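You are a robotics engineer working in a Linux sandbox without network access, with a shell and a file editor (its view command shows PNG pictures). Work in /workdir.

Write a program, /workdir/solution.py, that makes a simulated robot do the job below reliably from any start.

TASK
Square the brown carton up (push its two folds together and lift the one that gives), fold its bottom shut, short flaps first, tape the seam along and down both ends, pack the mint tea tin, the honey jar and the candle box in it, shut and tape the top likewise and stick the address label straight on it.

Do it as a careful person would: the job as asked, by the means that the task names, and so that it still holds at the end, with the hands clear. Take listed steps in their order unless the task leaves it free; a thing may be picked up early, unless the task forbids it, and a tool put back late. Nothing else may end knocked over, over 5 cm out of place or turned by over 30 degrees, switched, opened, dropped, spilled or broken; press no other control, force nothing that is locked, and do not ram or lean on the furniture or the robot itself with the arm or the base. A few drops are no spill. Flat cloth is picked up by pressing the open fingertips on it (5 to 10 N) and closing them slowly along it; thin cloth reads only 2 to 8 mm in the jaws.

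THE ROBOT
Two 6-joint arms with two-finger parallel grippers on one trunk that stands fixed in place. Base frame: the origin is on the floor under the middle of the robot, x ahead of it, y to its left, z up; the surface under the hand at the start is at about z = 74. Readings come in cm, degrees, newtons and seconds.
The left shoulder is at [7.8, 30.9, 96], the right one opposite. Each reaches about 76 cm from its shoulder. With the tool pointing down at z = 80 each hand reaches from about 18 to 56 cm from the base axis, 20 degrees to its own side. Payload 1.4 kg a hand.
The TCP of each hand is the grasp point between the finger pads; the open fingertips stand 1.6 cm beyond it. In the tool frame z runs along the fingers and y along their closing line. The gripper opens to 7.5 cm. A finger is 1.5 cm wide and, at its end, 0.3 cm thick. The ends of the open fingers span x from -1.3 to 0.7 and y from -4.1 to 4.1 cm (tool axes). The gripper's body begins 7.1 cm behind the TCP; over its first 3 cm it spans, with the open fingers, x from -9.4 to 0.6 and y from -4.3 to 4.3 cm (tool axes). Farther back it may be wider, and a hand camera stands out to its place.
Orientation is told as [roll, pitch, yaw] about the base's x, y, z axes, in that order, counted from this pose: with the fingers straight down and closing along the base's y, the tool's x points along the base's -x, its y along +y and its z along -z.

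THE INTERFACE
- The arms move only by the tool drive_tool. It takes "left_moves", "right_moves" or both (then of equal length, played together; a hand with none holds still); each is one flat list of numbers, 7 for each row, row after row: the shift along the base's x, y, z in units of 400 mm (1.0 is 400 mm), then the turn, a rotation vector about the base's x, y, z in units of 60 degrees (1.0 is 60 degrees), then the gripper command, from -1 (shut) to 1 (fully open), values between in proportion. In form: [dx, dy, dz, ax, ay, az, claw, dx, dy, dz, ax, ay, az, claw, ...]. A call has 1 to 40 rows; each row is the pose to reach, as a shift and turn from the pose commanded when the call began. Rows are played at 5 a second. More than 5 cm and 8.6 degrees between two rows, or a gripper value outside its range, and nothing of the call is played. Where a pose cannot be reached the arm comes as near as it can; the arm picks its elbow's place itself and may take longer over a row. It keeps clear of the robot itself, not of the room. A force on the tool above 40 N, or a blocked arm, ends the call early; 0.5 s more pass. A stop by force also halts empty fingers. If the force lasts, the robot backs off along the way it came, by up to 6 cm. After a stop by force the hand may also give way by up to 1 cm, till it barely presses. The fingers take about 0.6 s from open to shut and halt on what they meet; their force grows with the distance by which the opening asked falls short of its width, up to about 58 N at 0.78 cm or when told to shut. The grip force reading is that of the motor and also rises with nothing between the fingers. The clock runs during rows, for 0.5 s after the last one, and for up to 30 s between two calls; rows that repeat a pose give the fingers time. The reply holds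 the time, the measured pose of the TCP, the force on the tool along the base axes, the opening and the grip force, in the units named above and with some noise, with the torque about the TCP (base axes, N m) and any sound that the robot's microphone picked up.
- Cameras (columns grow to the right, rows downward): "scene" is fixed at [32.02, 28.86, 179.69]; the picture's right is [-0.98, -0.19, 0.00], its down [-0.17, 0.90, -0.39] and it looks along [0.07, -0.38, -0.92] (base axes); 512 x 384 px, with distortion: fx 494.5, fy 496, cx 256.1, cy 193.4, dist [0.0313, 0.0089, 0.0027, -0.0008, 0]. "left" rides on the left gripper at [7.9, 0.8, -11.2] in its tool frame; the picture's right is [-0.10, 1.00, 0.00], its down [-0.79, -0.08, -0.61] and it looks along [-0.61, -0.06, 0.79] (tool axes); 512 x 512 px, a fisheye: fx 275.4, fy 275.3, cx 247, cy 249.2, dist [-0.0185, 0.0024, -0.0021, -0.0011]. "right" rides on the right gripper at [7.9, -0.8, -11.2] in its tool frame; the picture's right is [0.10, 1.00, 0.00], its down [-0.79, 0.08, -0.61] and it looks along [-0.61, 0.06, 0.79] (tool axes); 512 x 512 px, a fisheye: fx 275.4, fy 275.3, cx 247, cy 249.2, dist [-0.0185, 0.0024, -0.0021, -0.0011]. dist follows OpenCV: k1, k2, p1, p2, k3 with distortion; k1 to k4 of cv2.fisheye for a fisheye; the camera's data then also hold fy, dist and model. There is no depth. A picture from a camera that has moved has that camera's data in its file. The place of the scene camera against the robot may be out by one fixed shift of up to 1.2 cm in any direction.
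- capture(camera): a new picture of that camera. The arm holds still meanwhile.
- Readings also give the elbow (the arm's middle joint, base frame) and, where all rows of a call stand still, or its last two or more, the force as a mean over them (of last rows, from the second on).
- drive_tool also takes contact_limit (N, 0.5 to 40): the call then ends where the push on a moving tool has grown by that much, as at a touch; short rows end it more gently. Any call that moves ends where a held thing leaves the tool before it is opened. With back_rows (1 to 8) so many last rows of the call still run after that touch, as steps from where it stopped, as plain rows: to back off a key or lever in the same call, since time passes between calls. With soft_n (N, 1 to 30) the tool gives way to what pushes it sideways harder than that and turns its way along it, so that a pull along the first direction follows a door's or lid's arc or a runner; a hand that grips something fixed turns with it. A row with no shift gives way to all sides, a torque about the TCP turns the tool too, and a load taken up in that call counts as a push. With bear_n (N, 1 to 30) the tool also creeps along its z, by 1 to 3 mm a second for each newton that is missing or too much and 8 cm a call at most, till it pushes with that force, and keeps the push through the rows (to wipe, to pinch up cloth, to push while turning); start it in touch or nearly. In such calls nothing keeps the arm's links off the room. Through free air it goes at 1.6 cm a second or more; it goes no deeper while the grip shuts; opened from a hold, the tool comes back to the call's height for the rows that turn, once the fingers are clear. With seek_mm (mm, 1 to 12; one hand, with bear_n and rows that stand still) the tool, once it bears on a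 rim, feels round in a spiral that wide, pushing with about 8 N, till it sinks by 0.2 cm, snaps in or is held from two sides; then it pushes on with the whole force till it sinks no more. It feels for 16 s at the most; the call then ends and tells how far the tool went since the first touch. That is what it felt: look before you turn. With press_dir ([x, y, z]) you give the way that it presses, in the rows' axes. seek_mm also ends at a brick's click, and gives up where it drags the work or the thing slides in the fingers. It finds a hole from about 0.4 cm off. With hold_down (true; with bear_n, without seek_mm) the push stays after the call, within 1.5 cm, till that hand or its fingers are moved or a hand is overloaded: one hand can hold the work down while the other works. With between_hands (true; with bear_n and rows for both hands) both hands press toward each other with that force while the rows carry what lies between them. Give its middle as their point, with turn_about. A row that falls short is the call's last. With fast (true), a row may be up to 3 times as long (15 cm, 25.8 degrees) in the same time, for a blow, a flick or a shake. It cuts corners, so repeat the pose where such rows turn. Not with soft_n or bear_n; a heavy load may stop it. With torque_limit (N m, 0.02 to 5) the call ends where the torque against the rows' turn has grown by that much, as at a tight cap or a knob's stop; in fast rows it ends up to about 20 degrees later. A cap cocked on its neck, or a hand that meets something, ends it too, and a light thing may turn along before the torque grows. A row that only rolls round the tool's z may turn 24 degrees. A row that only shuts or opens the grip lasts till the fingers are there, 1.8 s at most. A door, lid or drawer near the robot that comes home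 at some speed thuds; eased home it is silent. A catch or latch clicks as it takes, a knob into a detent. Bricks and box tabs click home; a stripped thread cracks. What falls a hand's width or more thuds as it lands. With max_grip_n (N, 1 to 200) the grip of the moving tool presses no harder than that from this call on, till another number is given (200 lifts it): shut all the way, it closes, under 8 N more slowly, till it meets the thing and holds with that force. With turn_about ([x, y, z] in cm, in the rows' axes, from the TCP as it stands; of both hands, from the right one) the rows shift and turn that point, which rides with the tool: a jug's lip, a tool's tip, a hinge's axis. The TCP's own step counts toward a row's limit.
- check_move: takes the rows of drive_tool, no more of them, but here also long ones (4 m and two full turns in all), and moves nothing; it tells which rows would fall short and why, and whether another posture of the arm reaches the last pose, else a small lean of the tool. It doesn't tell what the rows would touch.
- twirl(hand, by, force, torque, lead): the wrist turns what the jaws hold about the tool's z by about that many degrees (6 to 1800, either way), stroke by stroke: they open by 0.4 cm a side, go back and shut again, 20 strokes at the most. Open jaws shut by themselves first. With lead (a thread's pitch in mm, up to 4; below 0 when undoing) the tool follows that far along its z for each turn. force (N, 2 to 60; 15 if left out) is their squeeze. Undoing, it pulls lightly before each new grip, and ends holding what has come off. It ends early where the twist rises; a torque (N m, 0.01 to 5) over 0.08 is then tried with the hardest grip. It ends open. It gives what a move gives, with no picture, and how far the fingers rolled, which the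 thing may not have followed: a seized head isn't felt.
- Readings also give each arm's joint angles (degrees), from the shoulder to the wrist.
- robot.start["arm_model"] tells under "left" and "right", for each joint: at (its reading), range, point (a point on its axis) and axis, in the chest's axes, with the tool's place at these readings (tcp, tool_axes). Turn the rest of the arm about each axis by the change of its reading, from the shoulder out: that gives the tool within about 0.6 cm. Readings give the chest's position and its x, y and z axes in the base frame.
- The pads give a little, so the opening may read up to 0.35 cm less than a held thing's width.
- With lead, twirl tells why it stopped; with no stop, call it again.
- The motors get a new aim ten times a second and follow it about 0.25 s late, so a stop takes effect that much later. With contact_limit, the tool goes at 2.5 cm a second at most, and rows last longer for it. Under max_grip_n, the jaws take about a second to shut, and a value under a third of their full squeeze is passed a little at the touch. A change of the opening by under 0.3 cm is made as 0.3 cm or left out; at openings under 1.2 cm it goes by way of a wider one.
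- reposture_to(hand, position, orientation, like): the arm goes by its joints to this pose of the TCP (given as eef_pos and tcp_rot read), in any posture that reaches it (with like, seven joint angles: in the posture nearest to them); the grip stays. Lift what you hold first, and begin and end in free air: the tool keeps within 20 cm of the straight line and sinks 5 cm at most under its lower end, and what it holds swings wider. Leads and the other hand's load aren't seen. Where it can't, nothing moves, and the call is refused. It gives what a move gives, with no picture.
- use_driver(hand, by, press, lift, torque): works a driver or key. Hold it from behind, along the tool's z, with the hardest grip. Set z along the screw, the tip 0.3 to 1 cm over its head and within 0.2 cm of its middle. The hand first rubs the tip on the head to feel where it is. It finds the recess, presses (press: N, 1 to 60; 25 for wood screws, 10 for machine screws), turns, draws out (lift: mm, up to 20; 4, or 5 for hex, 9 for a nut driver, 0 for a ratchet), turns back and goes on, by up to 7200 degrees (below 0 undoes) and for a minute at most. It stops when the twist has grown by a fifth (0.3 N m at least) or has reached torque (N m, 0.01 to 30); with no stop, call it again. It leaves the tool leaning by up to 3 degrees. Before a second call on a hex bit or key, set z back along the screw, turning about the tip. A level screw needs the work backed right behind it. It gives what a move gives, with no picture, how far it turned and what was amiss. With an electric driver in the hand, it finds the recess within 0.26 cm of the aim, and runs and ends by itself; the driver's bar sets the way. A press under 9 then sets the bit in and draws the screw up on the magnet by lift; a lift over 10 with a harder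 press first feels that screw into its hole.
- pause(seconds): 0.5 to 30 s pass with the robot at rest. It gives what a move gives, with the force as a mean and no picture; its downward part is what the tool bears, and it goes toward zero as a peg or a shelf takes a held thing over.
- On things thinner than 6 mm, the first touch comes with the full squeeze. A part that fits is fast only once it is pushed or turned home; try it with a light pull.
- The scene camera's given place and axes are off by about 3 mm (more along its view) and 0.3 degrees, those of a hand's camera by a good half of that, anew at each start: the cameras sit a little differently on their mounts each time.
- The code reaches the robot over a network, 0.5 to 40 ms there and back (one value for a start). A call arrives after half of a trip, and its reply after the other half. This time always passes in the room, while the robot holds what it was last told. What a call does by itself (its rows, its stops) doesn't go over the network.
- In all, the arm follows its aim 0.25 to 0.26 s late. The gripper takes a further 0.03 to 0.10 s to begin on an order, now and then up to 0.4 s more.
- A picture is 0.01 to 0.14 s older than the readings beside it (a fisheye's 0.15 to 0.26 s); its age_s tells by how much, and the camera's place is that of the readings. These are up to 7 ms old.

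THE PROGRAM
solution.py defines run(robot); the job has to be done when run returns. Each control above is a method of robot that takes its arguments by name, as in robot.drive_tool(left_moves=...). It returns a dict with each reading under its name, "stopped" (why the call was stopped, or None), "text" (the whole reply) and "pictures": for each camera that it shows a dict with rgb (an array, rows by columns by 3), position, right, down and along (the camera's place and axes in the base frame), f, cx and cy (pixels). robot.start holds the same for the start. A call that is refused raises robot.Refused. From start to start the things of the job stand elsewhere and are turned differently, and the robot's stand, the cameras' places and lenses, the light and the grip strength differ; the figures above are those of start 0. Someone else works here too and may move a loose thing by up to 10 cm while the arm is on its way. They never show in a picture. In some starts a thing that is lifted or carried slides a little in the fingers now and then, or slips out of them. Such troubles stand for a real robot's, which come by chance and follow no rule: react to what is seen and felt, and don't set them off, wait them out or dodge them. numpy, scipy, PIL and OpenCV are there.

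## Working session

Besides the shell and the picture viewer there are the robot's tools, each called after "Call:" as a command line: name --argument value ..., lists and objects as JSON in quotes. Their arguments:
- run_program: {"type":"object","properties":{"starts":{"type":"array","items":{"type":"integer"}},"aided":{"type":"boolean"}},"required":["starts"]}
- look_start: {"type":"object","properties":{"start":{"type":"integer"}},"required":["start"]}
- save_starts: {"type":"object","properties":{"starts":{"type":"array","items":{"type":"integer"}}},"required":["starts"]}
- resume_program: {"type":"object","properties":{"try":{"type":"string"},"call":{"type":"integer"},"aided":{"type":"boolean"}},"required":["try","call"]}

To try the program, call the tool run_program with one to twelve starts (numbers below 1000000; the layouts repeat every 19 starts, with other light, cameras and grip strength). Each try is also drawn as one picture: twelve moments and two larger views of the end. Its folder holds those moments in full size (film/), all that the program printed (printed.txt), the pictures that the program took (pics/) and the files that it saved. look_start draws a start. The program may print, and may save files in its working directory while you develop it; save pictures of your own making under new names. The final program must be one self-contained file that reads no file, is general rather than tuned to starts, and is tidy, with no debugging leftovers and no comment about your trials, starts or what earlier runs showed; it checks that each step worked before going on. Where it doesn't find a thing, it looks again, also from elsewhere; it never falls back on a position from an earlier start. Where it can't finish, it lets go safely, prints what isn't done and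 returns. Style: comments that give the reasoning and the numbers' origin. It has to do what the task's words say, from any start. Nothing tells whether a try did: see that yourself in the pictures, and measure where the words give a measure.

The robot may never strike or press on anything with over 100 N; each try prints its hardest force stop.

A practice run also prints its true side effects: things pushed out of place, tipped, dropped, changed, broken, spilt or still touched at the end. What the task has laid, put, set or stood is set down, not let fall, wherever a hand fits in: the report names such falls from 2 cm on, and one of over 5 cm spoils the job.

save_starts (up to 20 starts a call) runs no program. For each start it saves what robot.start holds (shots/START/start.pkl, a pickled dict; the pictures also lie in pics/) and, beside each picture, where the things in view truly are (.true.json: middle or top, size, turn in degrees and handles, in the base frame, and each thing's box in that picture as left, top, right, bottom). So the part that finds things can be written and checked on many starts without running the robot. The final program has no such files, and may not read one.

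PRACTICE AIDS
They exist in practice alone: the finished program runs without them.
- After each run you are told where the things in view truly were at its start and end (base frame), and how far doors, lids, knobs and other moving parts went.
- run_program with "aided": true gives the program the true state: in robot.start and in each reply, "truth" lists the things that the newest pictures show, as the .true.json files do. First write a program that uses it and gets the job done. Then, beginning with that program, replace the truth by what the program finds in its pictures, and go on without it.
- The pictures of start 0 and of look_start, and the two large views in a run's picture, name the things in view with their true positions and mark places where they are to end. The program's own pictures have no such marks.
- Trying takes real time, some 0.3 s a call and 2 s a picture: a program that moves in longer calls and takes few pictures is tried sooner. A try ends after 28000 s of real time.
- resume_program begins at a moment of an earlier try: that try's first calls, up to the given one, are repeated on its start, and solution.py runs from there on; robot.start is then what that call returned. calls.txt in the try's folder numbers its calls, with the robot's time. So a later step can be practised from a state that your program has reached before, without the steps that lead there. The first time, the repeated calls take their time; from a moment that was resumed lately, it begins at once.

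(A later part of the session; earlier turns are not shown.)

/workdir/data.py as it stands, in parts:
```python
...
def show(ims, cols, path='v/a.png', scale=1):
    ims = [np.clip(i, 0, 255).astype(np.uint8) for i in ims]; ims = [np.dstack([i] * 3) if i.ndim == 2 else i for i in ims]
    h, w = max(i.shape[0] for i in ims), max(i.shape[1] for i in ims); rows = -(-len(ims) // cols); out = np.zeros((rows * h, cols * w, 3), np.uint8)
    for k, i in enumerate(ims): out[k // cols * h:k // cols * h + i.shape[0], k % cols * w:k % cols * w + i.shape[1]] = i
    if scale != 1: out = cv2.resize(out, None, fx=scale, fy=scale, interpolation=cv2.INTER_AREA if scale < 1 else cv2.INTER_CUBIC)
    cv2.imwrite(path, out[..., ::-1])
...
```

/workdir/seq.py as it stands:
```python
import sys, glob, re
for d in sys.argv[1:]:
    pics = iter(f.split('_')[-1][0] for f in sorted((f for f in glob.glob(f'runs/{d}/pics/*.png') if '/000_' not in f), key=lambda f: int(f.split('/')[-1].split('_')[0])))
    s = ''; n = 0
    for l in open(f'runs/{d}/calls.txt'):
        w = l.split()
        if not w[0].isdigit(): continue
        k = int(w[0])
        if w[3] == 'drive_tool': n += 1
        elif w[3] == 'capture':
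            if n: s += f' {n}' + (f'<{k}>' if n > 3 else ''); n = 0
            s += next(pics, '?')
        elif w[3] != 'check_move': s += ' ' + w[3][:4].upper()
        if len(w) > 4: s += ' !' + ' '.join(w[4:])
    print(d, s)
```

Call:
run_program --starts '[4035,4017,4018,4019,4020,4021,4022,4023,4024]'

```text
start 4035: the program ran to its end; ended at 1485 s after 1507 calls; force stops 0; side effects: none; picture: runs/145_start4035/film.png
truly, at the start (base frame, cm): brown carton middle [29.7, -19.0, 74.2], turned -93.0 degrees; mint tea tin middle [31.7, 10.4, 78.0], turned 114.0 degrees; brown carton inside top [25.5, -18.7, 81.8], turned -93.0 degrees; honey jar middle [28.8, 17.1, 77.8], turned 114.0 degrees; candle box middle [25.8, 23.9, 77.1], turned -156.0 degrees; address label middle [44.7, 3.8, 81.5], turned -92.0 degrees; brown carton left wall middle [29.9, -15.5, 74.8], turned to 2.0 degrees (shut 90.0, open 0.0); brown carton front top flap middle [38.4, -19.5, 74.2], turned to 0.0 degrees (shut 90.0, open 0.0); brown carton back wall middle [28.9, -33.9, 75.1], turned to 178.0 degrees (shut 90.0, open 0.0); brown carton left top flap middle [38.2, -15.9, 74.8], turned to 0.0 degrees (shut 90.0, open 0.0); brown carton back top flap middle [37.5, -34.4, 75.1], turned to 0.0 degrees (shut 90.0, open 0.0); brown carton front bottom flap middle [21.1, -18.5, 74.2], turned to 0.0 degrees (shut 90.0, open 0.0); brown carton left bottom flap middle [21.7, -15.0, 74.8], turned to 0.0 degrees (shut 90.0, open 0.0); brown carton back bottom flap middle [20.3, -33.4, 75.1], turned to 0.0 degrees (shut 90.0, open 0.0); brown carton right wall middle [28.7, -37.5, 74.4], turned to 2.0 degrees (shut 90.0, open 0.0); brown carton right top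 flap middle [36.9, -37.9, 74.4], turned to -0.0 degrees (shut 90.0, open 0.0)
truly, at the end (base frame, cm): brown carton middle [44.7, -18.0, 79.0], turned -60.0 degrees; address label middle [36.0, -22.9, 84.1], turned -151.0 degrees; brown carton back top flap middle [35.0, -24.3, 83.8], turned to 90.2 degrees (shut 90.0, open 0.0); brown carton right top flap middle [41.7, -28.6, 82.9], turned to 97.6 degrees (shut 90.0, open 0.0); brown carton back wall middle [31.7, -26.2, 79.0], turned to 92.5 degrees (shut 90.0, open 0.0); brown carton right wall middle [43.7, -31.8, 79.0], turned to 87.5 degrees (shut 90.0, open 0.0); red tape gun middle [33.1, -60.4, 76.9], turned 10.0 degrees; brown carton front top flap middle [41.4, -19.9, 83.8], turned to 89.4 degrees (shut 90.0, open 0.0); brown carton left top flap middle [34.6, -15.6, 83.4], turned to 89.9 degrees (shut 90.0, open 0.0); gift tray middle [28.8, 17.1, 74.7], turned 114.0 degrees; brown carton left wall middle [32.6, -12.4, 79.0], turned to 87.5 degrees (shut 90.0, open 0.0); leaflet middle [62.6, -26.2, 87.3], turned -82.0 degrees
truly, parts that move: brown carton left wall turns from 90 (shut) to 0 (open) degrees: 2 at the start, 2 to 135 on the way, 87.5 at the end; brown carton front top flap turns from 90 (shut) to 0 (open) degrees: 0 at the start, -54.6 to 89.4 on the way, 89.4 at the end; brown carton back wall turns from 90 (shut) to 0 (open) degrees: 178 at the start, 45 to 178 on the way, 92.5 at the end; brown carton left top flap turns from 90 (shut) to 0 (open) degrees: 0 at the start, -58.5 to 103.4 on the way, 89.9 at the end; brown carton back top flap turns from 90 (shut) to 0 (open) degrees: 0 at the start, -57.5 to 90.5 on the way, 90.2 at the end; brown carton front bottom flap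 turns from 90 (shut) to 0 (open) degrees: 0 at the start, -51.9 to 90.4 on the way, 90 at the end; brown carton left bottom flap turns from 90 (shut) to 0 (open) degrees: 0 at the start, 0 to 154.9 on the way, 89.7 at the end; brown carton back bottom flap turns from 90 (shut) to 0 (open) degrees: 0 at the start, -53.1 to 90.5 on the way, 90 at the end

start 4017: the program ran to its end; ended at 593 s after 511 calls; force stops 0; side effects: none; picture: runs/145_start4017/film.png
truly, at the start (base frame, cm): brown carton middle [34.4, -19.7, 74.2], turned -119.0 degrees; mint tea tin middle [26.8, 19.5, 78.0], turned -85.0 degrees; brown carton inside top [30.8, -17.6, 81.8], turned -119.0 degrees; honey jar middle [27.4, 12.1, 77.8], turned -85.0 degrees; candle box middle [28.1, 4.8, 77.1], turned 5.0 degrees; address label middle [43.6, 6.5, 81.5], turned -94.0 degrees; gift tray middle [27.4, 12.1, 74.7], turned -85.0 degrees; brown carton left wall middle [36.2, -16.6, 74.8], turned to 2.0 degrees (shut 90.0, open 0.0); brown carton back wall middle [27.1, -32.8, 75.1], turned to 178.0 degrees (shut 90.0, open 0.0); brown carton front bottom flap middle [26.9, -15.5, 74.2], turned to 0.0 degrees (shut 90.0, open 0.0); label feeder middle [46.2, 6.4, 77.7], turned -94.0 degrees; brown carton left bottom flap middle [29.0, -12.6, 74.8], turned to 0.0 degrees (shut 90.0, open 0.0); brown carton front top flap middle [42.0, -23.9, 74.2], turned to 0.0 degrees (shut 90.0, open 0.0); brown carton left top flap middle [43.4, -20.7, 74.8], turned to 0.0 degrees (shut 90.0, open 0.0); brown carton back bottom flap middle [19.6, -28.5, 75.1], turned to 0.0 degrees (shut 90.0, open 0.0); brown carton back top flap middle [34.6, -37.0, 75.1], turned to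 0.0 degrees (shut 90.0, open 0.0)
truly, at the end (base frame, cm): brown carton middle [27.2, -27.7, 86.4], turned -4.0 degrees; mint tea tin middle [26.8, 19.5, 78.0], turned -85.0 degrees; brown carton inside top [27.8, -20.0, 90.6], turned -4.0 degrees; honey jar middle [27.4, 12.1, 77.8], turned -85.0 degrees; candle box middle [28.1, 4.8, 77.1], turned 5.0 degrees; address label middle [43.6, 6.5, 81.5], turned -94.0 degrees; brown carton front bottom flap middle [27.2, -28.8, 94.9], turned to -17.4 degrees (shut 90.0, open 0.0); brown carton left bottom flap middle [20.9, -20.8, 94.6], turned to 6.0 degrees (shut 90.0, open 0.0); brown carton right bottom flap middle [42.4, -22.0, 94.6], turned to 9.2 degrees (shut 90.0, open 0.0); red tape gun middle [32.2, -55.5, 76.9], turned 8.0 degrees; brown carton left wall middle [20.6, -20.5, 86.4], turned to 57.5 degrees (shut 90.0, open 0.0); brown carton front top flap middle [27.2, -27.7, 77.8], turned to -0.2 degrees (shut 90.0, open 0.0); brown carton right wall middle [42.9, -22.4, 86.4], turned to 57.5 degrees (shut 90.0, open 0.0); brown carton back bottom flap middle [36.3, -13.5, 94.6], turned to -27.2 degrees (shut 90.0, open 0.0); brown carton back wall middle [36.2, -15.2, 86.4], turned to 122.5 degrees (shut 90.0, open 0.0); brown carton left top flap middle [20.5, -20.5, 78.2], turned to -1.3 degrees (shut 90.0, open 0.0)
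truly, parts that move: brown carton left wall turns from 90 (shut) to 0 (open) degrees: 2 at the start, 2 to 135 on the way, 57.5 at the end; brown carton back wall turns from 90 (shut) to 0 (open) degrees: 178 at the start, 45 to 178 on the way, 122.5 at the end; brown carton front bottom flap turns from 90 (shut) to 0 (open) degrees: 0 at the start, -49 to 0.1 on the way, -17.4 at the end; brown carton left bottom flap turns from 90 (shut) to 0 (open) degrees: 0 at the start, -0.9 to 17.9 on the way, 6 at the end; brown carton front top flap turns from 90 (shut) to 0 (open) degrees: 0 at the start, -0.3 to 5.2 on the way, -0.2 at the end; brown carton left top flap turns from 90 (shut) to 0 (open) degrees: 0 at the start, -1.4 to 0.3 on the way, -1.3 at the end; brown carton back bottom flap turns from 90 (shut) to 0 (open) degrees: 0 at the start, -57.2 to 7.6 on the way, -27.2 at the end; brown carton back top flap turns from 90 (shut) to 0 (open) degrees: 0 at the start, -2.1 to 0.5 on the way, 0.5 at the end
An attempt to fold its bottom failed: the left hand is held up.
An attempt to fold its bottom failed: the carton is not to be seen.
An attempt to fold its bottom failed: no hand can take the carton's corner.
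An attempt to fold its bottom failed: no hand can take the carton's corner.
An attempt to fold its bottom failed: no hand can take the carton's corner.
Not done: fold its bottom, tape its bottom, turn it over, spread its top flaps, pack the mint tea tin, pack the honey jar, pack the candle box, fold the top, tape the top, lay the label on, press the label down. Reason: no hand can take the carton's corner.

start 4018: the program ran to its end; ended at 1800 s after 1829 calls; force stops 0; side effects: none; picture: runs/145_start4018/film.png
truly, at the start (base frame, cm): brown carton middle [34.6, -24.7, 74.2], turned -117.0 degrees; mint tea tin middle [27.6, 5.9, 78.0], turned 96.0 degrees; brown carton inside top [30.9, -22.8, 81.8], turned -117.0 degrees; honey jar middle [26.8, 13.2, 77.8], turned 96.0 degrees; candle box middle [26.0, 20.6, 77.1], turned -174.0 degrees; address label middle [44.8, 10.1, 81.5], turned -92.0 degrees; brown carton left wall middle [36.2, -21.6, 74.8], turned to 2.0 degrees (shut 90.0, open 0.0); brown carton left bottom flap middle [28.9, -17.8, 74.8], turned to 0.0 degrees (shut 90.0, open 0.0); brown carton front bottom flap middle [26.9, -20.7, 74.2], turned to 0.0 degrees (shut 90.0, open 0.0); gift tray middle [26.8, 13.2, 74.7], turned 96.0 degrees; brown carton left top flap middle [43.5, -25.3, 74.8], turned to 0.0 degrees (shut 90.0, open 0.0); brown carton front top flap middle [42.3, -28.6, 74.2], turned to 0.0 degrees (shut 90.0, open 0.0); brown carton back wall middle [27.8, -38.0, 75.1], turned to 178.0 degrees (shut 90.0, open 0.0); brown carton back bottom flap middle [20.1, -34.1, 75.1], turned to 0.0 degrees (shut 90.0, open 0.0); label feeder middle [47.4, 10.0, 77.7], turned -92.0 degrees; brown carton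 back top flap middle [35.4, -42.0, 75.1], turned to 0.0 degrees (shut 90.0, open 0.0)
truly, at the end (base frame, cm): brown carton middle [43.3, -19.1, 79.0], turned -60.0 degrees; address label middle [34.7, -24.1, 84.0], turned -151.0 degrees; brown carton back top flap middle [33.6, -25.4, 83.8], turned to 90.2 degrees (shut 90.0, open 0.0); brown carton right top flap middle [40.4, -29.7, 82.9], turned to 98.4 degrees (shut 90.0, open 0.0); brown carton back wall middle [30.3, -27.4, 79.0], turned to 92.3 degrees (shut 90.0, open 0.0); brown carton right wall middle [42.4, -32.9, 79.0], turned to 87.7 degrees (shut 90.0, open 0.0); brown carton front top flap middle [40.0, -21.1, 83.8], turned to 89.8 degrees (shut 90.0, open 0.0); brown carton left top flap middle [33.2, -16.8, 83.4], turned to 89.9 degrees (shut 90.0, open 0.0); red tape gun middle [34.8, -65.7, 76.9], turned 1.0 degrees; brown carton left wall middle [31.2, -13.6, 79.0], turned to 87.7 degrees (shut 90.0, open 0.0); gift tray middle [26.5, 14.0, 74.7], turned 98.0 degrees
truly, parts that move: brown carton left wall turns from 90 (shut) to 0 (open) degrees: 2 at the start, 2 to 135 on the way, 87.7 at the end; brown carton left bottom flap turns from 90 (shut) to 0 (open) degrees: 0 at the start, -4.1 to 160.9 on the way, 89.7 at the end; brown carton front bottom flap turns from 90 (shut) to 0 (open) degrees: 0 at the start, -54.6 to 90.5 on the way, 90 at the end; brown carton left top flap turns from 90 (shut) to 0 (open) degrees: 0 at the start, -64.7 to 106.4 on the way, 89.9 at the end; brown carton front top flap turns from 90 (shut) to 0 (open) degrees: 0 at the start, -57 to 89.8 on the way, 89.8 at the end; brown carton back wall turns from 90 (shut) to 0 (open) degrees: 178 at the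 start, 45 to 178 on the way, 92.3 at the end; brown carton back bottom flap turns from 90 (shut) to 0 (open) degrees: 0 at the start, -52.3 to 90.4 on the way, 90 at the end; brown carton back top flap turns from 90 (shut) to 0 (open) degrees: 0 at the start, -43.7 to 90.5 on the way, 90.2 at the end
An attempt to pack the mint tea tin failed: stopped in row 5 (right hand): the held thing left the tool; the commanded pose is now the measured one.
An attempt to fold the top failed: the left hand is held up.

start 4019: the program ran to its end; ended at 914 s after 804 calls; force stops 0; side effects: none; picture: runs/145_start4019/film.png
truly, at the start (base frame, cm): brown carton middle [44.2, -20.5, 74.2], turned -89.0 degrees; mint tea tin middle [30.5, 5.9, 78.0], turned 1.0 degrees; brown carton inside top [40.0, -20.6, 81.8], turned -89.0 degrees; honey jar middle [37.9, 6.1, 77.8], turned 1.0 degrees; candle box middle [45.3, 6.2, 77.1], turned 91.0 degrees; address label middle [55.4, 10.3, 81.5], turned -78.0 degrees; brown carton left bottom flap middle [35.9, -17.2, 74.8], turned to 0.0 degrees (shut 90.0, open 0.0); brown carton front bottom flap middle [35.6, -20.7, 74.2], turned to 0.0 degrees (shut 90.0, open 0.0); brown carton left wall middle [44.1, -17.0, 74.8], turned to 2.0 degrees (shut 90.0, open 0.0); brown carton back bottom flap middle [35.9, -35.7, 75.1], turned to 0.0 degrees (shut 90.0, open 0.0); brown carton left top flap middle [52.4, -16.8, 74.8], turned to 0.0 degrees (shut 90.0, open 0.0); brown carton back wall middle [44.6, -35.5, 75.1], turned to 178.0 degrees (shut 90.0, open 0.0); gift tray middle [37.9, 6.1, 74.7], turned 1.0 degrees; brown carton front top flap middle [52.8, -20.3, 74.2], turned to 0.0 degrees (shut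 90.0, open 0.0); brown carton back top flap middle [53.2, -35.3, 75.1], turned to 0.0 degrees (shut 90.0, open 0.0)
truly, at the end (base frame, cm): brown carton middle [32.0, -24.9, 86.4], turned -56.0 degrees; mint tea tin middle [30.5, 5.9, 78.0], turned 1.0 degrees; brown carton inside top [38.4, -20.6, 90.6], turned -56.0 degrees; honey jar middle [37.9, 6.1, 77.8], turned 1.0 degrees; candle box middle [45.3, 6.2, 77.1], turned 91.0 degrees; address label middle [55.4, 10.3, 81.5], turned -78.0 degrees; brown carton front bottom flap middle [34.5, -23.2, 93.5], turned to 53.3 degrees (shut 90.0, open 0.0); brown carton right bottom flap middle [42.8, -26.9, 90.6], turned to 94.0 degrees (shut 90.0, open 0.0); brown carton right wall middle [44.8, -30.1, 86.4], turned to 87.4 degrees (shut 90.0, open 0.0); brown carton back bottom flap middle [42.6, -18.5, 93.5], turned to 52.9 degrees (shut 90.0, open 0.0); brown carton front top flap middle [32.0, -24.9, 77.8], turned to 0.3 degrees (shut 90.0, open 0.0); brown carton left bottom flap middle [34.3, -14.8, 90.4], turned to 96.4 degrees (shut 90.0, open 0.0); brown carton right top flap middle [44.8, -30.0, 78.2], turned to 1.7 degrees (shut 90.0, open 0.0); brown carton back wall middle [45.1, -16.8, 86.4], turned to 92.6 degrees (shut 90.0, open 0.0); brown carton left wall middle [32.3, -11.6, 86.4], turned to 87.4 degrees (shut 90.0, open 0.0); brown carton left top flap middle [32.2, -11.5, 78.2], turned to -1.2 degrees (shut 90.0, open 0.0)
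truly, parts that move: brown carton left bottom flap turns from 90 (shut) to 0 (open) degrees: 0 at the start, -1.5 to 159.4 on the way, 96.4 at the end; brown carton front bottom flap turns from 90 (shut) to 0 (open) degrees: 0 at the start, -52.9 to 90.5 on the way, 53.3 at the end; brown carton left wall turns from 90 (shut) to 0 (open) degrees: 2 at the start, 2 to 135 on the way, 87.4 at the end; brown carton back bottom flap turns from 90 (shut) to 0 (open) degrees: 0 at the start, -53.4 to 90.4 on the way, 52.9 at the end; brown carton left top flap turns from 90 (shut) to 0 (open) degrees: 0 at the start, -1.6 to 1 on the way, -1.2 at the end; brown carton back wall turns from 90 (shut) to 0 (open) degrees: 178 at the start, 45 to 178 on the way, 92.6 at the end; brown carton front top flap turns from 90 (shut) to 0 (open) degrees: 0 at the start, -2.3 to 1.4 on the way, 0.3 at the end; brown carton back top flap turns from 90 (shut) to 0 (open) degrees: 0 at the start, 0 to 2.7 on the way, 0.7 at the end
An attempt to tape its bottom failed: stopped in row 5 (right hand): the held thing left the tool; the commanded pose is now the measured one.
An attempt to tape its bottom failed: the right arm cannot reach [ 66. -35.  84.].
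An attempt to tape its bottom failed: the right arm cannot reach [ 66. -35.  84.].
An attempt to tape its bottom failed: the right arm cannot reach [ 66. -35.  84.].
An attempt to tape its bottom failed: the right arm cannot reach [ 66. -35.  84.].
Not done: tape its bottom, turn it over, spread its top flaps, pack the mint tea tin, pack the honey jar, pack the candle box, fold the top, tape the top, lay the label on, press the label down. Reason: the right arm cannot reach [ 66. -35.  84.].
An attempt to put the tape gun back failed: the right arm cannot reach [ 66. -35.  84.].
An attempt to put the tape gun back failed: the right arm cannot reach [ 66. -35.  84.].
An attempt to put the tape gun back failed: the right arm cannot reach [ 66. -35.  84.].
An attempt to put the tape gun back failed: the right arm cannot reach [ 66. -35.  84.].
An attempt to put the tape gun back failed: the right arm cannot reach [ 66. -35.  84.].
Not done: put the tape gun back. Reason: the right arm cannot reach [ 66. -35.  84.].

start 4020: the program ran to its end; ended at 1575 s after 1594 calls; force stops 0; side effects: none; picture: runs/145_start4020/film.png
truly, at the start (base frame, cm): brown carton middle [33.3, -10.8, 74.2], turned -102.0 degrees; mint tea tin middle [26.4, 31.3, 78.0], turned -98.0 degrees; brown carton inside top [29.2, -9.9, 81.8], turned -102.0 degrees; honey jar middle [25.4, 24.0, 77.8], turned -98.0 degrees; candle box middle [24.5, 16.7, 77.1], turned -8.0 degrees; address label middle [41.7, 19.3, 81.5], turned -65.0 degrees; brown carton left bottom flap middle [26.0, -5.7, 74.8], turned to 0.0 degrees (shut 90.0, open 0.0); brown carton front bottom flap middle [24.9, -9.0, 74.2], turned to 0.0 degrees (shut 90.0, open 0.0); brown carton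 left wall middle [34.1, -7.4, 74.8], turned to 2.0 degrees (shut 90.0, open 0.0); brown carton left top flap middle [42.1, -9.1, 74.8], turned to 0.0 degrees (shut 90.0, open 0.0); brown carton back bottom flap middle [21.8, -23.7, 75.1], turned to 0.0 degrees (shut 90.0, open 0.0); brown carton front top flap middle [41.8, -12.6, 74.2], turned to 0.0 degrees (shut 90.0, open 0.0); brown carton back wall middle [30.2, -25.5, 75.1], turned to 178.0 degrees (shut 90.0, open 0.0); gift tray middle [25.4, 24.0, 74.7], turned -98.0 degrees; label feeder middle [44.1, 20.4, 77.7], turned -65.0 degrees; brown carton back top flap middle [38.7, -27.3, 75.1], turned to 0.0 degrees (shut 90.0, open 0.0)
truly, at the end (base frame, cm): brown carton middle [45.1, -15.3, 79.0], turned -57.0 degrees; address label middle [36.2, -21.0, 84.1], turned -147.0 degrees; red tape gun middle [35.4, -48.2, 76.9], turned 17.0 degrees; brown carton back top flap middle [35.8, -22.0, 83.8], turned to 90.1 degrees (shut 90.0, open 0.0); brown carton right top flap middle [42.7, -26.0, 82.8], turned to 99.4 degrees (shut 90.0, open 0.0); brown carton back wall middle [32.5, -24.1, 79.0], turned to 92.5 degrees (shut 90.0, open 0.0); brown carton right wall middle [44.9, -29.1, 79.0], turned to 87.5 degrees (shut 90.0, open 0.0); gift tray middle [25.4, 24.0, 74.7], turned -98.0 degrees; brown carton front top flap middle [41.9, -17.3, 83.8], turned to 89.4 degrees (shut 90.0, open 0.0); brown carton left top flap middle [35.0, -13.4, 83.4], turned to 89.8 degrees (shut 90.0, open 0.0); label feeder middle [44.1, 20.4, 77.7], turned -65.0 degrees; brown carton left wall middle [32.8, -10.3, 79.0], turned to 87.5 degrees (shut 90.0, open 0.0); yellow t-shirt middle [51.7, -68.6, 76.3], its own corners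 (two of the hem, then the upper outer ends) [[53.7, -77.5, 74.2], [59.6, -70.5, 75.5], [60.5, -63.1, 75.1], [41.6, -72.1, 74.1]], the middle of its top edge [55.0, -57.9, 75.4], 24% lying open
truly, parts that move: brown carton left bottom flap turns from 90 (shut) to 0 (open) degrees: 0 at the start, -11.2 to 147.7 on the way, 89.7 at the end; brown carton front bottom flap turns from 90 (shut) to 0 (open) degrees: 0 at the start, -49.9 to 90.3 on the way, 90 at the end; brown carton left wall turns from 90 (shut) to 0 (open) degrees: 2 at the start, 2 to 135 on the way, 87.5 at the end; brown carton left top flap turns from 90 (shut) to 0 (open) degrees: 0 at the start, -57.8 to 104.9 on the way, 89.8 at the end; brown carton back bottom flap turns from 90 (shut) to 0 (open) degrees: 0 at the start, -55 to 90.3 on the way, 90 at the end; brown carton front top flap turns from 90 (shut) to 0 (open) degrees: 0 at the start, -60.5 to 89.5 on the way, 89.4 at the end; brown carton back wall turns from 90 (shut) to 0 (open) degrees: 178 at the start, 45 to 178 on the way, 92.5 at the end; brown carton back top flap turns from 90 (shut) to 0 (open) degrees: 0 at the start, -55 to 90.6 on the way, 90.1 at the end
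An attempt to fold its bottom failed: the left hand is held up.

start 4021: the program ran to its end; ended at 1600 s after 1557 calls; force stops 0; side effects: none; picture: runs/145_start4021/film.png
truly, at the start (base frame, cm): brown carton middle [35.8, -4.8, 74.2], turned -92.0 degrees; mint tea tin middle [32.3, 28.3, 78.0], turned -75.0 degrees; brown carton inside top [31.6, -4.6, 81.8], turned -92.0 degrees; honey jar middle [34.3, 21.2, 77.8], turned -75.0 degrees; candle box middle [36.2, 14.1, 77.1], turned 15.0 degrees; address label middle [49.5, 25.7, 81.5], turned -84.0 degrees; gift tray middle [34.3, 21.2, 74.7], turned -75.0 degrees; brown carton front bottom flap middle [27.1, -4.4, 74.2], turned to 0.0 degrees (shut 90.0, open 0.0); brown carton left bottom flap middle [27.7, -1.0, 74.8], turned to 0.0 degrees (shut 90.0, open 0.0); label feeder middle [52.1, 26.0, 77.7], turned -84.0 degrees; brown carton back bottom flap middle [26.6, -19.4, 75.1], turned to 0.0 degrees (shut 90.0, open 0.0); brown carton left wall middle [35.9, -1.3, 74.8], turned to 2.0 degrees (shut 90.0, open 0.0); brown carton back wall middle [35.2, -19.8, 75.1], turned to 178.0 degrees (shut 90.0, open 0.0); brown carton right bottom flap middle [26.8, -23.0, 74.4], turned to -0.0 degrees (shut 90.0, open 0.0); brown carton right wall middle [35.1, -23.3, 74.4], turned to 2.0 degrees (shut 90.0, open 0.0); brown carton left top flap middle [44.1, -1.6, 74.8], turned to 0.0 degrees (shut 90.0, open 0.0)
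truly, at the end (base frame, cm): brown carton middle [44.6, -14.9, 79.0], turned -57.0 degrees; address label middle [36.0, -19.9, 84.0], turned -146.0 degrees; red tape gun middle [37.8, -43.2, 76.9], turned 23.0 degrees; brown carton back top flap middle [35.2, -21.7, 83.8], turned to 90.2 degrees (shut 90.0, open 0.0); brown carton right top flap middle [42.2, -25.6, 82.9], turned to 97.7 degrees (shut 90.0, open 0.0); brown carton back wall middle [32.0, -23.7, 79.0], turned to 92.4 degrees (shut 90.0, open 0.0); brown carton right wall middle [44.4, -28.7, 79.0], turned to 87.6 degrees (shut 90.0, open 0.0); brown carton front top flap middle [41.4, -16.9, 83.8], turned to 90.3 degrees (shut 90.0, open 0.0); brown carton left top flap middle [34.4, -13.0, 83.4], turned to 90.0 degrees (shut 90.0, open 0.0); gift tray middle [34.3, 21.2, 74.7], turned -75.0 degrees; label feeder middle [52.1, 26.0, 77.7], turned -84.0 degrees; brown carton left wall middle [32.2, -9.9, 79.0], turned to 87.6 degrees (shut 90.0, open 0.0)
truly, parts that move: brown carton front bottom flap turns from 90 (shut) to 0 (open) degrees: 0 at the start, -50.1 to 90.4 on the way, 90 at the end; brown carton left bottom flap turns from 90 (shut) to 0 (open) degrees: 0 at the start, 0 to 155.3 on the way, 89.7 at the end; brown carton back bottom flap turns from 90 (shut) to 0 (open) degrees: 0 at the start, -55.8 to 90.5 on the way, 90 at the end; brown carton left wall turns from 90 (shut) to 0 (open) degrees: 2 at the start, 2 to 135 on the way, 87.6 at the end; brown carton back wall turns from 90 (shut) to 0 (open) degrees: 178 at the start, 45 to 178 on the way, 92.4 at the end; brown carton right bottom flap turns from 90 (shut) to 0 (open) degrees: -0 at the start, -2.4 to 161.8 on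 the way, 90 at the end; brown carton right wall turns from 90 (shut) to 0 (open) degrees: 2 at the start, 2 to 135 on the way, 87.6 at the end; brown carton left top flap turns from 90 (shut) to 0 (open) degrees: 0 at the start, -55.6 to 103.9 on the way, 90 at the end
An attempt to lay the label on failed: the label does not stay where it is.
An attempt to lay the label on failed: the label does not stay where it is.

start 4022: the program ran to its end; ended at 1496 s after 1535 calls; force stops 0; side effects: none; picture: runs/145_start4022/film.png
truly, at the start (base frame, cm): brown carton middle [39.9, -14.6, 74.2], turned -107.0 degrees; mint tea tin middle [30.8, 22.9, 78.0], turned -64.0 degrees; brown carton inside top [35.9, -13.3, 81.8], turned -107.0 degrees; honey jar middle [34.1, 16.3, 77.8], turned -64.0 degrees; candle box middle [37.3, 9.6, 77.1], turned 26.0 degrees; address label middle [50.8, 13.4, 81.5], turned -85.0 degrees; gift tray middle [34.1, 16.3, 74.7], turned -64.0 degrees; brown carton left bottom flap middle [33.1, -8.8, 74.8], turned to 0.0 degrees (shut 90.0, open 0.0); brown carton front bottom flap middle [31.7, -12.0, 74.2], turned to 0.0 degrees (shut 90.0, open 0.0); label feeder middle [53.4, 13.6, 77.7], turned -85.0 degrees; brown carton back bottom flap middle [27.2, -26.3, 75.1], turned to 0.0 degrees (shut 90.0, open 0.0); brown carton left wall middle [41.0, -11.2, 74.8], turned to 2.0 degrees (shut 90.0, open 0.0); brown carton right bottom flap middle [26.5, -29.8, 74.4], turned to -0.0 degrees (shut 90.0, open 0.0); brown carton back wall middle [35.4, -28.9, 75.1], turned to 178.0 degrees (shut 90.0, open 0.0); brown carton left top flap middle [48.9, -13.7, 74.8], turned to 0.0 degrees (shut 90.0, open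 0.0); brown carton right wall middle [34.4, -32.3, 74.4], turned to 2.0 degrees (shut 90.0, open 0.0)
truly, at the end (base frame, cm): brown carton middle [45.0, -15.2, 79.0], turned -57.0 degrees; address label middle [36.7, -20.4, 84.3], turned -147.0 degrees; brown carton back top flap middle [35.6, -21.9, 83.8], turned to 90.1 degrees (shut 90.0, open 0.0); brown carton right top flap middle [42.6, -25.9, 83.0], turned to 96.7 degrees (shut 90.0, open 0.0); brown carton back wall middle [32.3, -24.0, 79.0], turned to 92.0 degrees (shut 90.0, open 0.0); red tape gun middle [38.6, -57.9, 76.9], turned -16.0 degrees; brown carton right wall middle [44.7, -29.0, 79.0], turned to 88.0 degrees (shut 90.0, open 0.0); brown carton front top flap middle [41.8, -17.3, 83.9], turned to 88.4 degrees (shut 90.0, open 0.0); brown carton left top flap middle [34.7, -13.3, 83.4], turned to 89.8 degrees (shut 90.0, open 0.0); gift tray middle [34.1, 16.3, 74.7], turned -64.0 degrees; brown carton left wall middle [32.5, -10.2, 79.0], turned to 88.0 degrees (shut 90.0, open 0.0)
truly, parts that move: brown carton left bottom flap turns from 90 (shut) to 0 (open) degrees: 0 at the start, 0 to 153.5 on the way, 89.7 at the end; brown carton front bottom flap turns from 90 (shut) to 0 (open) degrees: 0 at the start, -51.9 to 90.4 on the way, 90 at the end; brown carton back bottom flap turns from 90 (shut) to 0 (open) degrees: 0 at the start, -53.2 to 90.5 on the way, 90 at the end; brown carton left wall turns from 90 (shut) to 0 (open) degrees: 2 at the start, 2 to 135 on the way, 88 at the end; brown carton right bottom flap turns from 90 (shut) to 0 (open) degrees: -0 at the start, -1.3 to 158.8 on the way, 92.9 at the end; brown carton back wall turns from 90 (shut) to 0 (open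) degrees: 178 at the start, 45 to 178 on the way, 92 at the end; brown carton left top flap turns from 90 (shut) to 0 (open) degrees: 0 at the start, -63.2 to 106.2 on the way, 89.8 at the end; brown carton right wall turns from 90 (shut) to 0 (open) degrees: 2 at the start, 2 to 135 on the way, 88 at the end

start 4023: the program ran to its end; ended at 1542 s after 1533 calls; force stops 0; side effects: none; picture: runs/145_start4023/film.png
truly, at the start (base frame, cm): brown carton middle [27.3, -21.2, 74.2], turned -84.0 degrees; mint tea tin middle [27.8, 3.5, 78.0], turned 82.0 degrees; brown carton inside top [23.1, -21.7, 81.8], turned -84.0 degrees; honey jar middle [28.8, 10.8, 77.8], turned 82.0 degrees; candle box middle [29.9, 18.2, 77.1], turned 172.0 degrees; address label middle [44.9, 10.5, 81.5], turned -87.0 degrees; brown carton left wall middle [26.9, -17.7, 74.8], turned to 2.0 degrees (shut 90.0, open 0.0); gift tray middle [28.8, 10.8, 74.7], turned 82.0 degrees; brown carton front top flap middle [35.9, -20.3, 74.2], turned to 0.0 degrees (shut 90.0, open 0.0); brown carton left top flap middle [35.1, -16.9, 74.8], turned to 0.0 degrees (shut 90.0, open 0.0); brown carton back wall middle [28.9, -36.1, 75.1], turned to 178.0 degrees (shut 90.0, open 0.0); brown carton back top flap middle [37.4, -35.2, 75.1], turned to 0.0 degrees (shut 90.0, open 0.0); brown carton front bottom flap middle [18.7, -22.2, 74.2], turned to 0.0 degrees (shut 90.0, open 0.0); brown carton left bottom flap middle [18.7, -18.6, 74.8], turned to 0.0 degrees (shut 90.0, open 0.0); brown carton back bottom flap middle [20.3, -37.1, 75.1], turned to 0.0 degrees (shut 90.0, open 0.0); label feeder middle [47.5, 10.7, 77.7], turned -87.0 degrees
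truly, at the end (base frame, cm): brown carton middle [43.5, -17.0, 79.0], turned -58.0 degrees; address label middle [35.3, -21.8, 84.0], turned -148.0 degrees; brown carton back top flap middle [34.0, -23.6, 83.8], turned to 90.2 degrees (shut 90.0, open 0.0); brown carton right top flap middle [41.0, -27.6, 83.0], turned to 96.9 degrees (shut 90.0, open 0.0); brown carton back wall middle [30.8, -25.6, 79.0], turned to 92.0 degrees (shut 90.0, open 0.0); red tape gun middle [32.7, -61.2, 76.9], turned -20.0 degrees; brown carton right wall middle [43.1, -30.8, 79.0], turned to 88.0 degrees (shut 90.0, open 0.0); brown carton front top flap middle [40.3, -19.0, 83.8], turned to 90.0 degrees (shut 90.0, open 0.0); brown carton left top flap middle [33.3, -15.0, 83.4], turned to 89.9 degrees (shut 90.0, open 0.0); brown carton left wall middle [31.2, -11.8, 79.0], turned to 88.0 degrees (shut 90.0, open 0.0)
truly, parts that move: brown carton left wall turns from 90 (shut) to 0 (open) degrees: 2 at the start, 2 to 135 on the way, 88 at the end; brown carton front top flap turns from 90 (shut) to 0 (open) degrees: 0 at the start, -59.2 to 90 on the way, 90 at the end; brown carton left top flap turns from 90 (shut) to 0 (open) degrees: 0 at the start, -61.9 to 106.9 on the way, 89.9 at the end; brown carton back wall turns from 90 (shut) to 0 (open) degrees: 178 at the start, 45 to 178 on the way, 92 at the end; brown carton back top flap turns from 90 (shut) to 0 (open) degrees: 0 at the start, -57.6 to 90.5 on the way, 90.2 at the end; brown carton front bottom flap turns from 90 (shut) to 0 (open) degrees: 0 at the start, -52.7 to 90.4 on the way, 90 at the end; brown carton left bottom flap turns from 90 (shut) to 0 (open) degrees: 0 at the start, 0 to 153.9 on the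 way, 89.7 at the end; brown carton back bottom flap turns from 90 (shut) to 0 (open) degrees: 0 at the start, -52 to 90.5 on the way, 90 at the end
An attempt to tape its bottom failed: the carton's right end is not taped.

start 4024: the program ran to its end; ended at 1602 s after 1605 calls; force stops 0; side effects: none; picture: runs/145_start4024/film.png
truly, at the start (base frame, cm): brown carton middle [41.7, -20.1, 74.2], turned -90.0 degrees; mint tea tin middle [37.3, 1.5, 78.0], turned 86.0 degrees; brown carton inside top [37.5, -20.1, 81.8], turned -90.0 degrees; honey jar middle [37.8, 8.8, 77.8], turned 86.0 degrees; candle box middle [38.2, 16.2, 77.1], turned 176.0 degrees; address label middle [55.2, 7.8, 81.5], turned -115.0 degrees; brown carton left bottom flap middle [33.4, -16.7, 74.8], turned to 0.0 degrees (shut 90.0, open 0.0); brown carton front bottom flap middle [33.1, -20.2, 74.2], turned to 0.0 degrees (shut 90.0, open 0.0); brown carton left wall middle [41.7, -16.6, 74.8], turned to 2.0 degrees (shut 90.0, open 0.0); brown carton back bottom flap middle [33.1, -35.2, 75.1], turned to 0.0 degrees (shut 90.0, open 0.0); brown carton back wall middle [41.8, -35.1, 75.1], turned to 178.0 degrees (shut 90.0, open 0.0); brown carton left top flap middle [49.9, -16.6, 74.8], turned to 0.0 degrees (shut 90.0, open 0.0); brown carton front top flap middle [50.3, -20.1, 74.2], turned to 0.0 degrees (shut 90.0, open 0.0); brown carton back top flap middle [50.4, -35.1, 75.1], turned to 0.0 degrees (shut 90.0, open 0.0); gift tray middle [37.8, 8.8, 74.7], turned 86.0 degrees
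truly, at the end (base frame, cm): brown carton middle [44.9, -14.3, 79.0], turned -56.0 degrees; address label middle [36.5, -20.2, 84.1], turned -146.0 degrees; brown carton back top flap middle [35.7, -21.2, 83.8], turned to 90.1 degrees (shut 90.0, open 0.0); brown carton right top flap middle [42.8, -25.0, 82.8], turned to 99.6 degrees (shut 90.0, open 0.0); brown carton back wall middle [32.5, -23.3, 79.0], turned to 92.3 degrees (shut 90.0, open 0.0); brown carton right wall middle [45.0, -28.1, 79.0], turned to 87.7 degrees (shut 90.0, open 0.0); red tape gun middle [44.2, -56.2, 76.9], turned -5.0 degrees; brown carton front top flap middle [41.8, -16.4, 83.9], turned to 88.9 degrees (shut 90.0, open 0.0); brown carton left top flap middle [34.7, -12.6, 83.4], turned to 89.8 degrees (shut 90.0, open 0.0); brown carton left wall middle [32.5, -9.5, 79.0], turned to 87.7 degrees (shut 90.0, open 0.0)
truly, parts that move: brown carton left bottom flap turns from 90 (shut) to 0 (open) degrees: 0 at the start, -1.7 to 153.5 on the way, 89.7 at the end; brown carton front bottom flap turns from 90 (shut) to 0 (open) degrees: 0 at the start, -52.8 to 90.4 on the way, 90 at the end; brown carton left wall turns from 90 (shut) to 0 (open) degrees: 2 at the start, 2 to 135 on the way, 87.7 at the end; brown carton back bottom flap turns from 90 (shut) to 0 (open) degrees: 0 at the start, -52.9 to 90.5 on the way, 90 at the end; brown carton back wall turns from 90 (shut) to 0 (open) degrees: 178 at the start, 45 to 178 on the way, 92.3 at the end; brown carton left top flap turns from 90 (shut) to 0 (open) degrees: 0 at the start, -57.4 to 104.1 on the way, 89.8 at the end; brown carton front top flap turns from 90 (shut) to 0 (open) degrees: 0 at the start, -64.5 to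 90.3 on the way, 88.9 at the end; brown carton back top flap turns from 90 (shut) to 0 (open) degrees: 0 at the start, -63 to 90.6 on the way, 90.1 at the end
```

```bash
cd /workdir; python3 seq.py 145_start4017 145_start4019 | cut -c150-; python3 seq.py 145_start4020 | cut -c150-520
```

```text
 PAUS 17<198>l 1rs 3rs 10<231>l 1rs 3lrs PAUS 17<280>l 1rs 2lrs 15<322>l 1rs 41<409>l 1rs 1l 1rs 1l 1rs 3l 1rs 1l 1rs 3l 1rs 3l 1rs 3rs 15<506>rs
 17<200>l 1rs 3ls 10<233>l 1rs 2lrs PAUS 17<280>l 1rs PAUS 40<366>l 1rs 4<379>ls PAUS 61<504>l 1rs 3rs 10<537>lls REPO 11<563>l 1rs 2l 1l 1r 3lrs 15<618>l 1rs 3rs 1rs 1rs 3l 1rs 2l 1l 1r 2lrs 12<692>l 1rs 5<707>l 1rs 2l 1l 1r 4<731>l 1rs 2l 1l 1r 6<759>l 1rs 3l 1rs 3l 1rs 3l 1rs
 17<202>l 1rs 3rs 8<231>l 1rs 3lrs PAUS 17<280>l 1rs PAUS 39<364>l 1rs 4<377>ls 54<487>l 1rs PAUS 34<561>l 1rs 2rs 10<592>lls 6<607>l 57<722>rs 4<732>l 1l 1r 3rs 16<779>l 1rs 3rs 8<808>l 1rs PAUS 21<856>r 1ls PAUS 23<908>l 1rs 2ls 9<937>ls 7<953>ls 2ls 11<983>ls 7<999>ls 2ls 11<1029>ls 7<1045>ls 1l 1rs PAUS 45<1145>rs PAUS 53<1254>l 1rs 2lrs 17<1300>l 1rs 2rs 10<1331>l
```

View /workdir/runs/145_start4017/film.png

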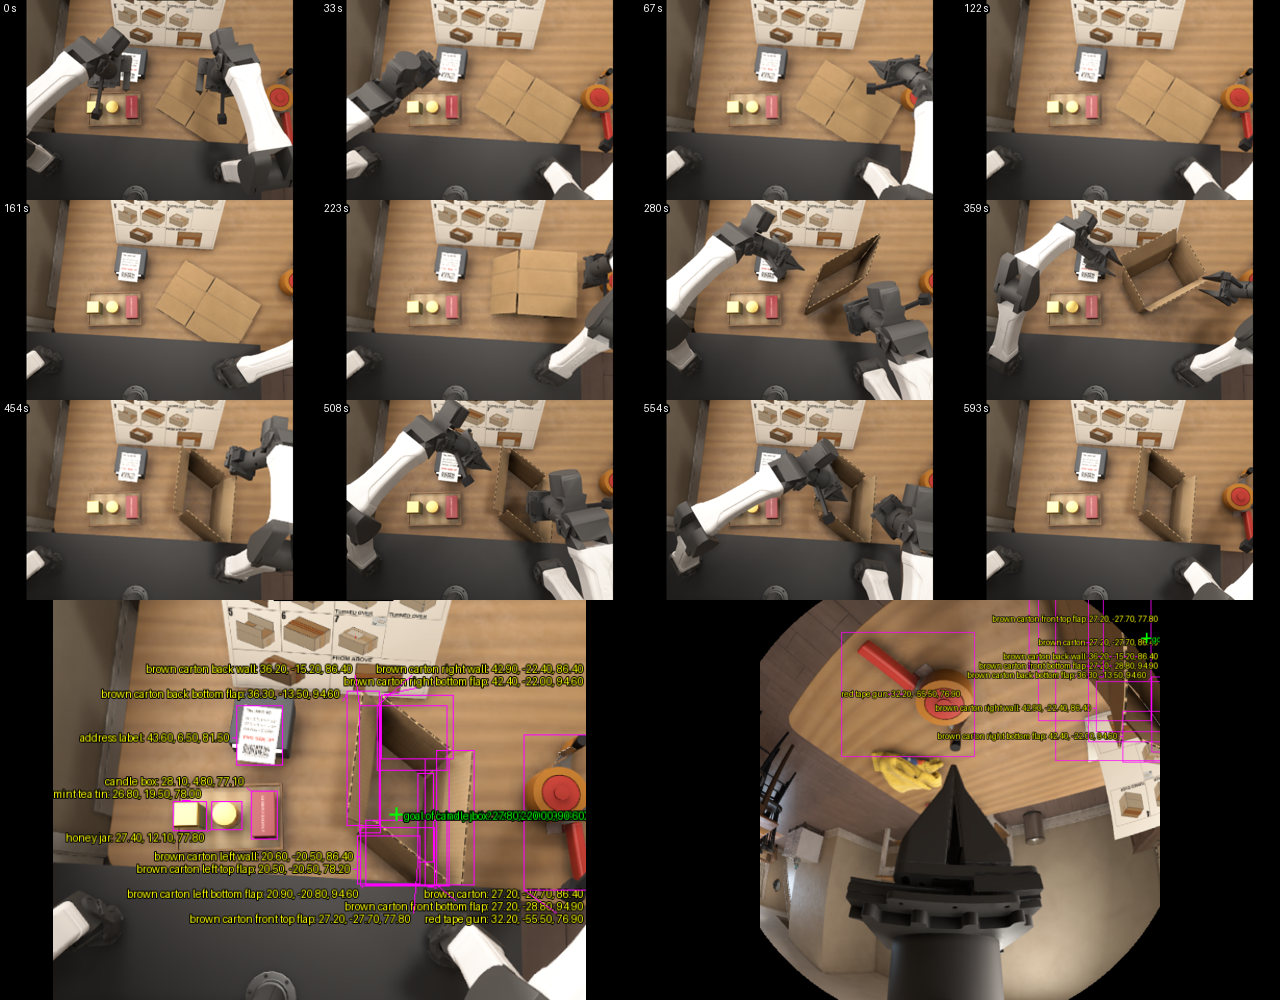

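View /workdir/runs/145_start4019/film.png

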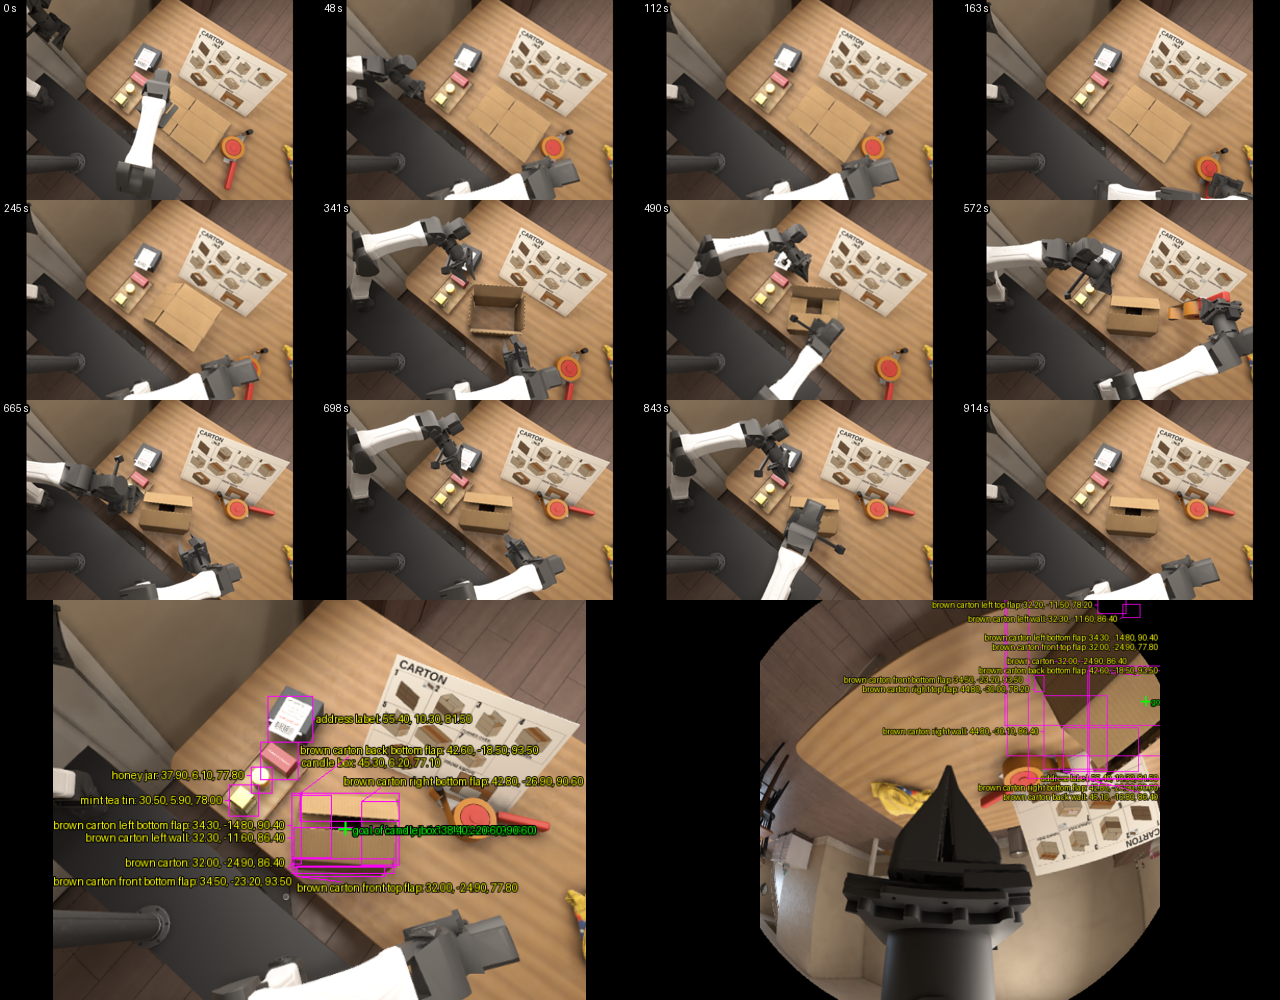

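```bash
cd /workdir && for f in runs/1[0-4][0-9]_start*/out.txt; do grep -H "RETRY.*left the tool" $f | sed "s/runs\///; s/\/out.txt: *!! RETRY stopped in//; s/: the held.*measured one//; s/'follow.*//; s/'play.*//"; done; ls -d runs/1[12-4][0-9]_start* | wc -l; cat > q9.py <<'E'
import sys, glob, cv2
from data import show
d = sys.argv[1]; want = [int(a) for a in sys.argv[3:]]
files = iter(sorted((f for f in glob.glob(f'runs/{d}/pics/*.png') if '/000_' not in f), key=lambda f: int(f.split('/')[-1].split('_')[0])))
at = {int(l.split()[0]): next(files) for l in open(f'runs/{d}/calls.txt') if l.split()[0].isdigit() and l.split()[3] == 'capture'}
ks = [k for k in at if any(a <= k <= b for a, b in zip(want[::2], want[1::2]))]; print(ks)
show([cv2.imread(at[k])[..., ::-1] for k in ks], int(sys.argv[2]), scale=0.8 if len(ks) > 6 else 1)
E
python3 q9.py 145_start4017 3 280 284 322 327 409 413
```

```text
109_start2 row 9 (right hand) ['tape_seam', 'travel', 
109_start7 row 4 (right hand) ['<lambda>', 'lay_gun_aside', 'set_down', 'travel', 
111_start24 row 4 (left hand) ['<lambda>', 'pack', 'put_in', 'pick_up', 'shift', 'move', 
113_start38 row 4 (right hand) ['<lambda>', 'pack', 'put_in', 'pick_up', 'shift', 'move', 
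113_start39 row 5 (right hand) ['<lambda>', 'lay_gun_aside', 'move_gun', 'take_gun', 'pick_up', 'shift', 'move', 
113_start39 row 7 (left hand) ['square_up', 'set_square', 'shear', 'go', 
116_start39 row 4 (right hand) ['square_up', 'stand_up', 'carry', 'take_flaps', 
117_start58 row 5 (right hand) ['<lambda>', 'pack', 'put_in', 'pick_up', 'shift', 'move', 
117_start58 row 5 (right hand) ['<lambda>', 'pack', 'put_in', 'pick_up', 'shift', 'move', 
117_start58 row 5 (right hand) ['<lambda>', 'tape_seam', 'take_gun', 'pick_up', 'shift', 'move', 
126_start1019 row 1 (right hand) ['fold_top', 'fold_shut', 'bend_until', 'push_flaps', 'bring', 'travel', 
130_start1005 row 5 (right hand) ['<lambda>', 'pack', 'put_in', 'pick_up', 'shift', 'move', 
130_start1006 row 5 (right hand) ['<lambda>', 'tape_seam', 'take_gun', 'pick_up', 'shift', 'move', 
138_start3026 row 5 (right hand) ['<lambda>', 'tape_seam', 'take_gun', 'pick_up', 'shift', 'move', 
138_start3038 row 5 (right hand) ['<lambda>', 'tape_seam', 'take_gun', 'pick_up', 'shift', 'move', 
138_start3038 row 5 (right hand) ['put_gun_back', 'move_gun', 'set_down', 'travel', 
141_start3040 row 13 (left hand) ['lay_label', 'move', 
141_start3041 row 6 (right hand) ['<lambda>', 'pack', 'put_in', 'travel', 
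141_start3077 row 8 (left hand) ['fold_bottom', 'fold_shut', 'push_flaps', 'bring', 'travel', 
143_start10 row 4 (left hand) ['<lambda>', 'recover', 'set_upright', 'take_good', 'pick_up', 'shift', 'move', 
143_start14 row 4 (left hand) ['<lambda>', 'recover', 'set_upright', 'take_good', 'pick_up', 'shift', 'move', 
132
[280, 283, 284, 322, 325, 326, 409, 412, 413]
```

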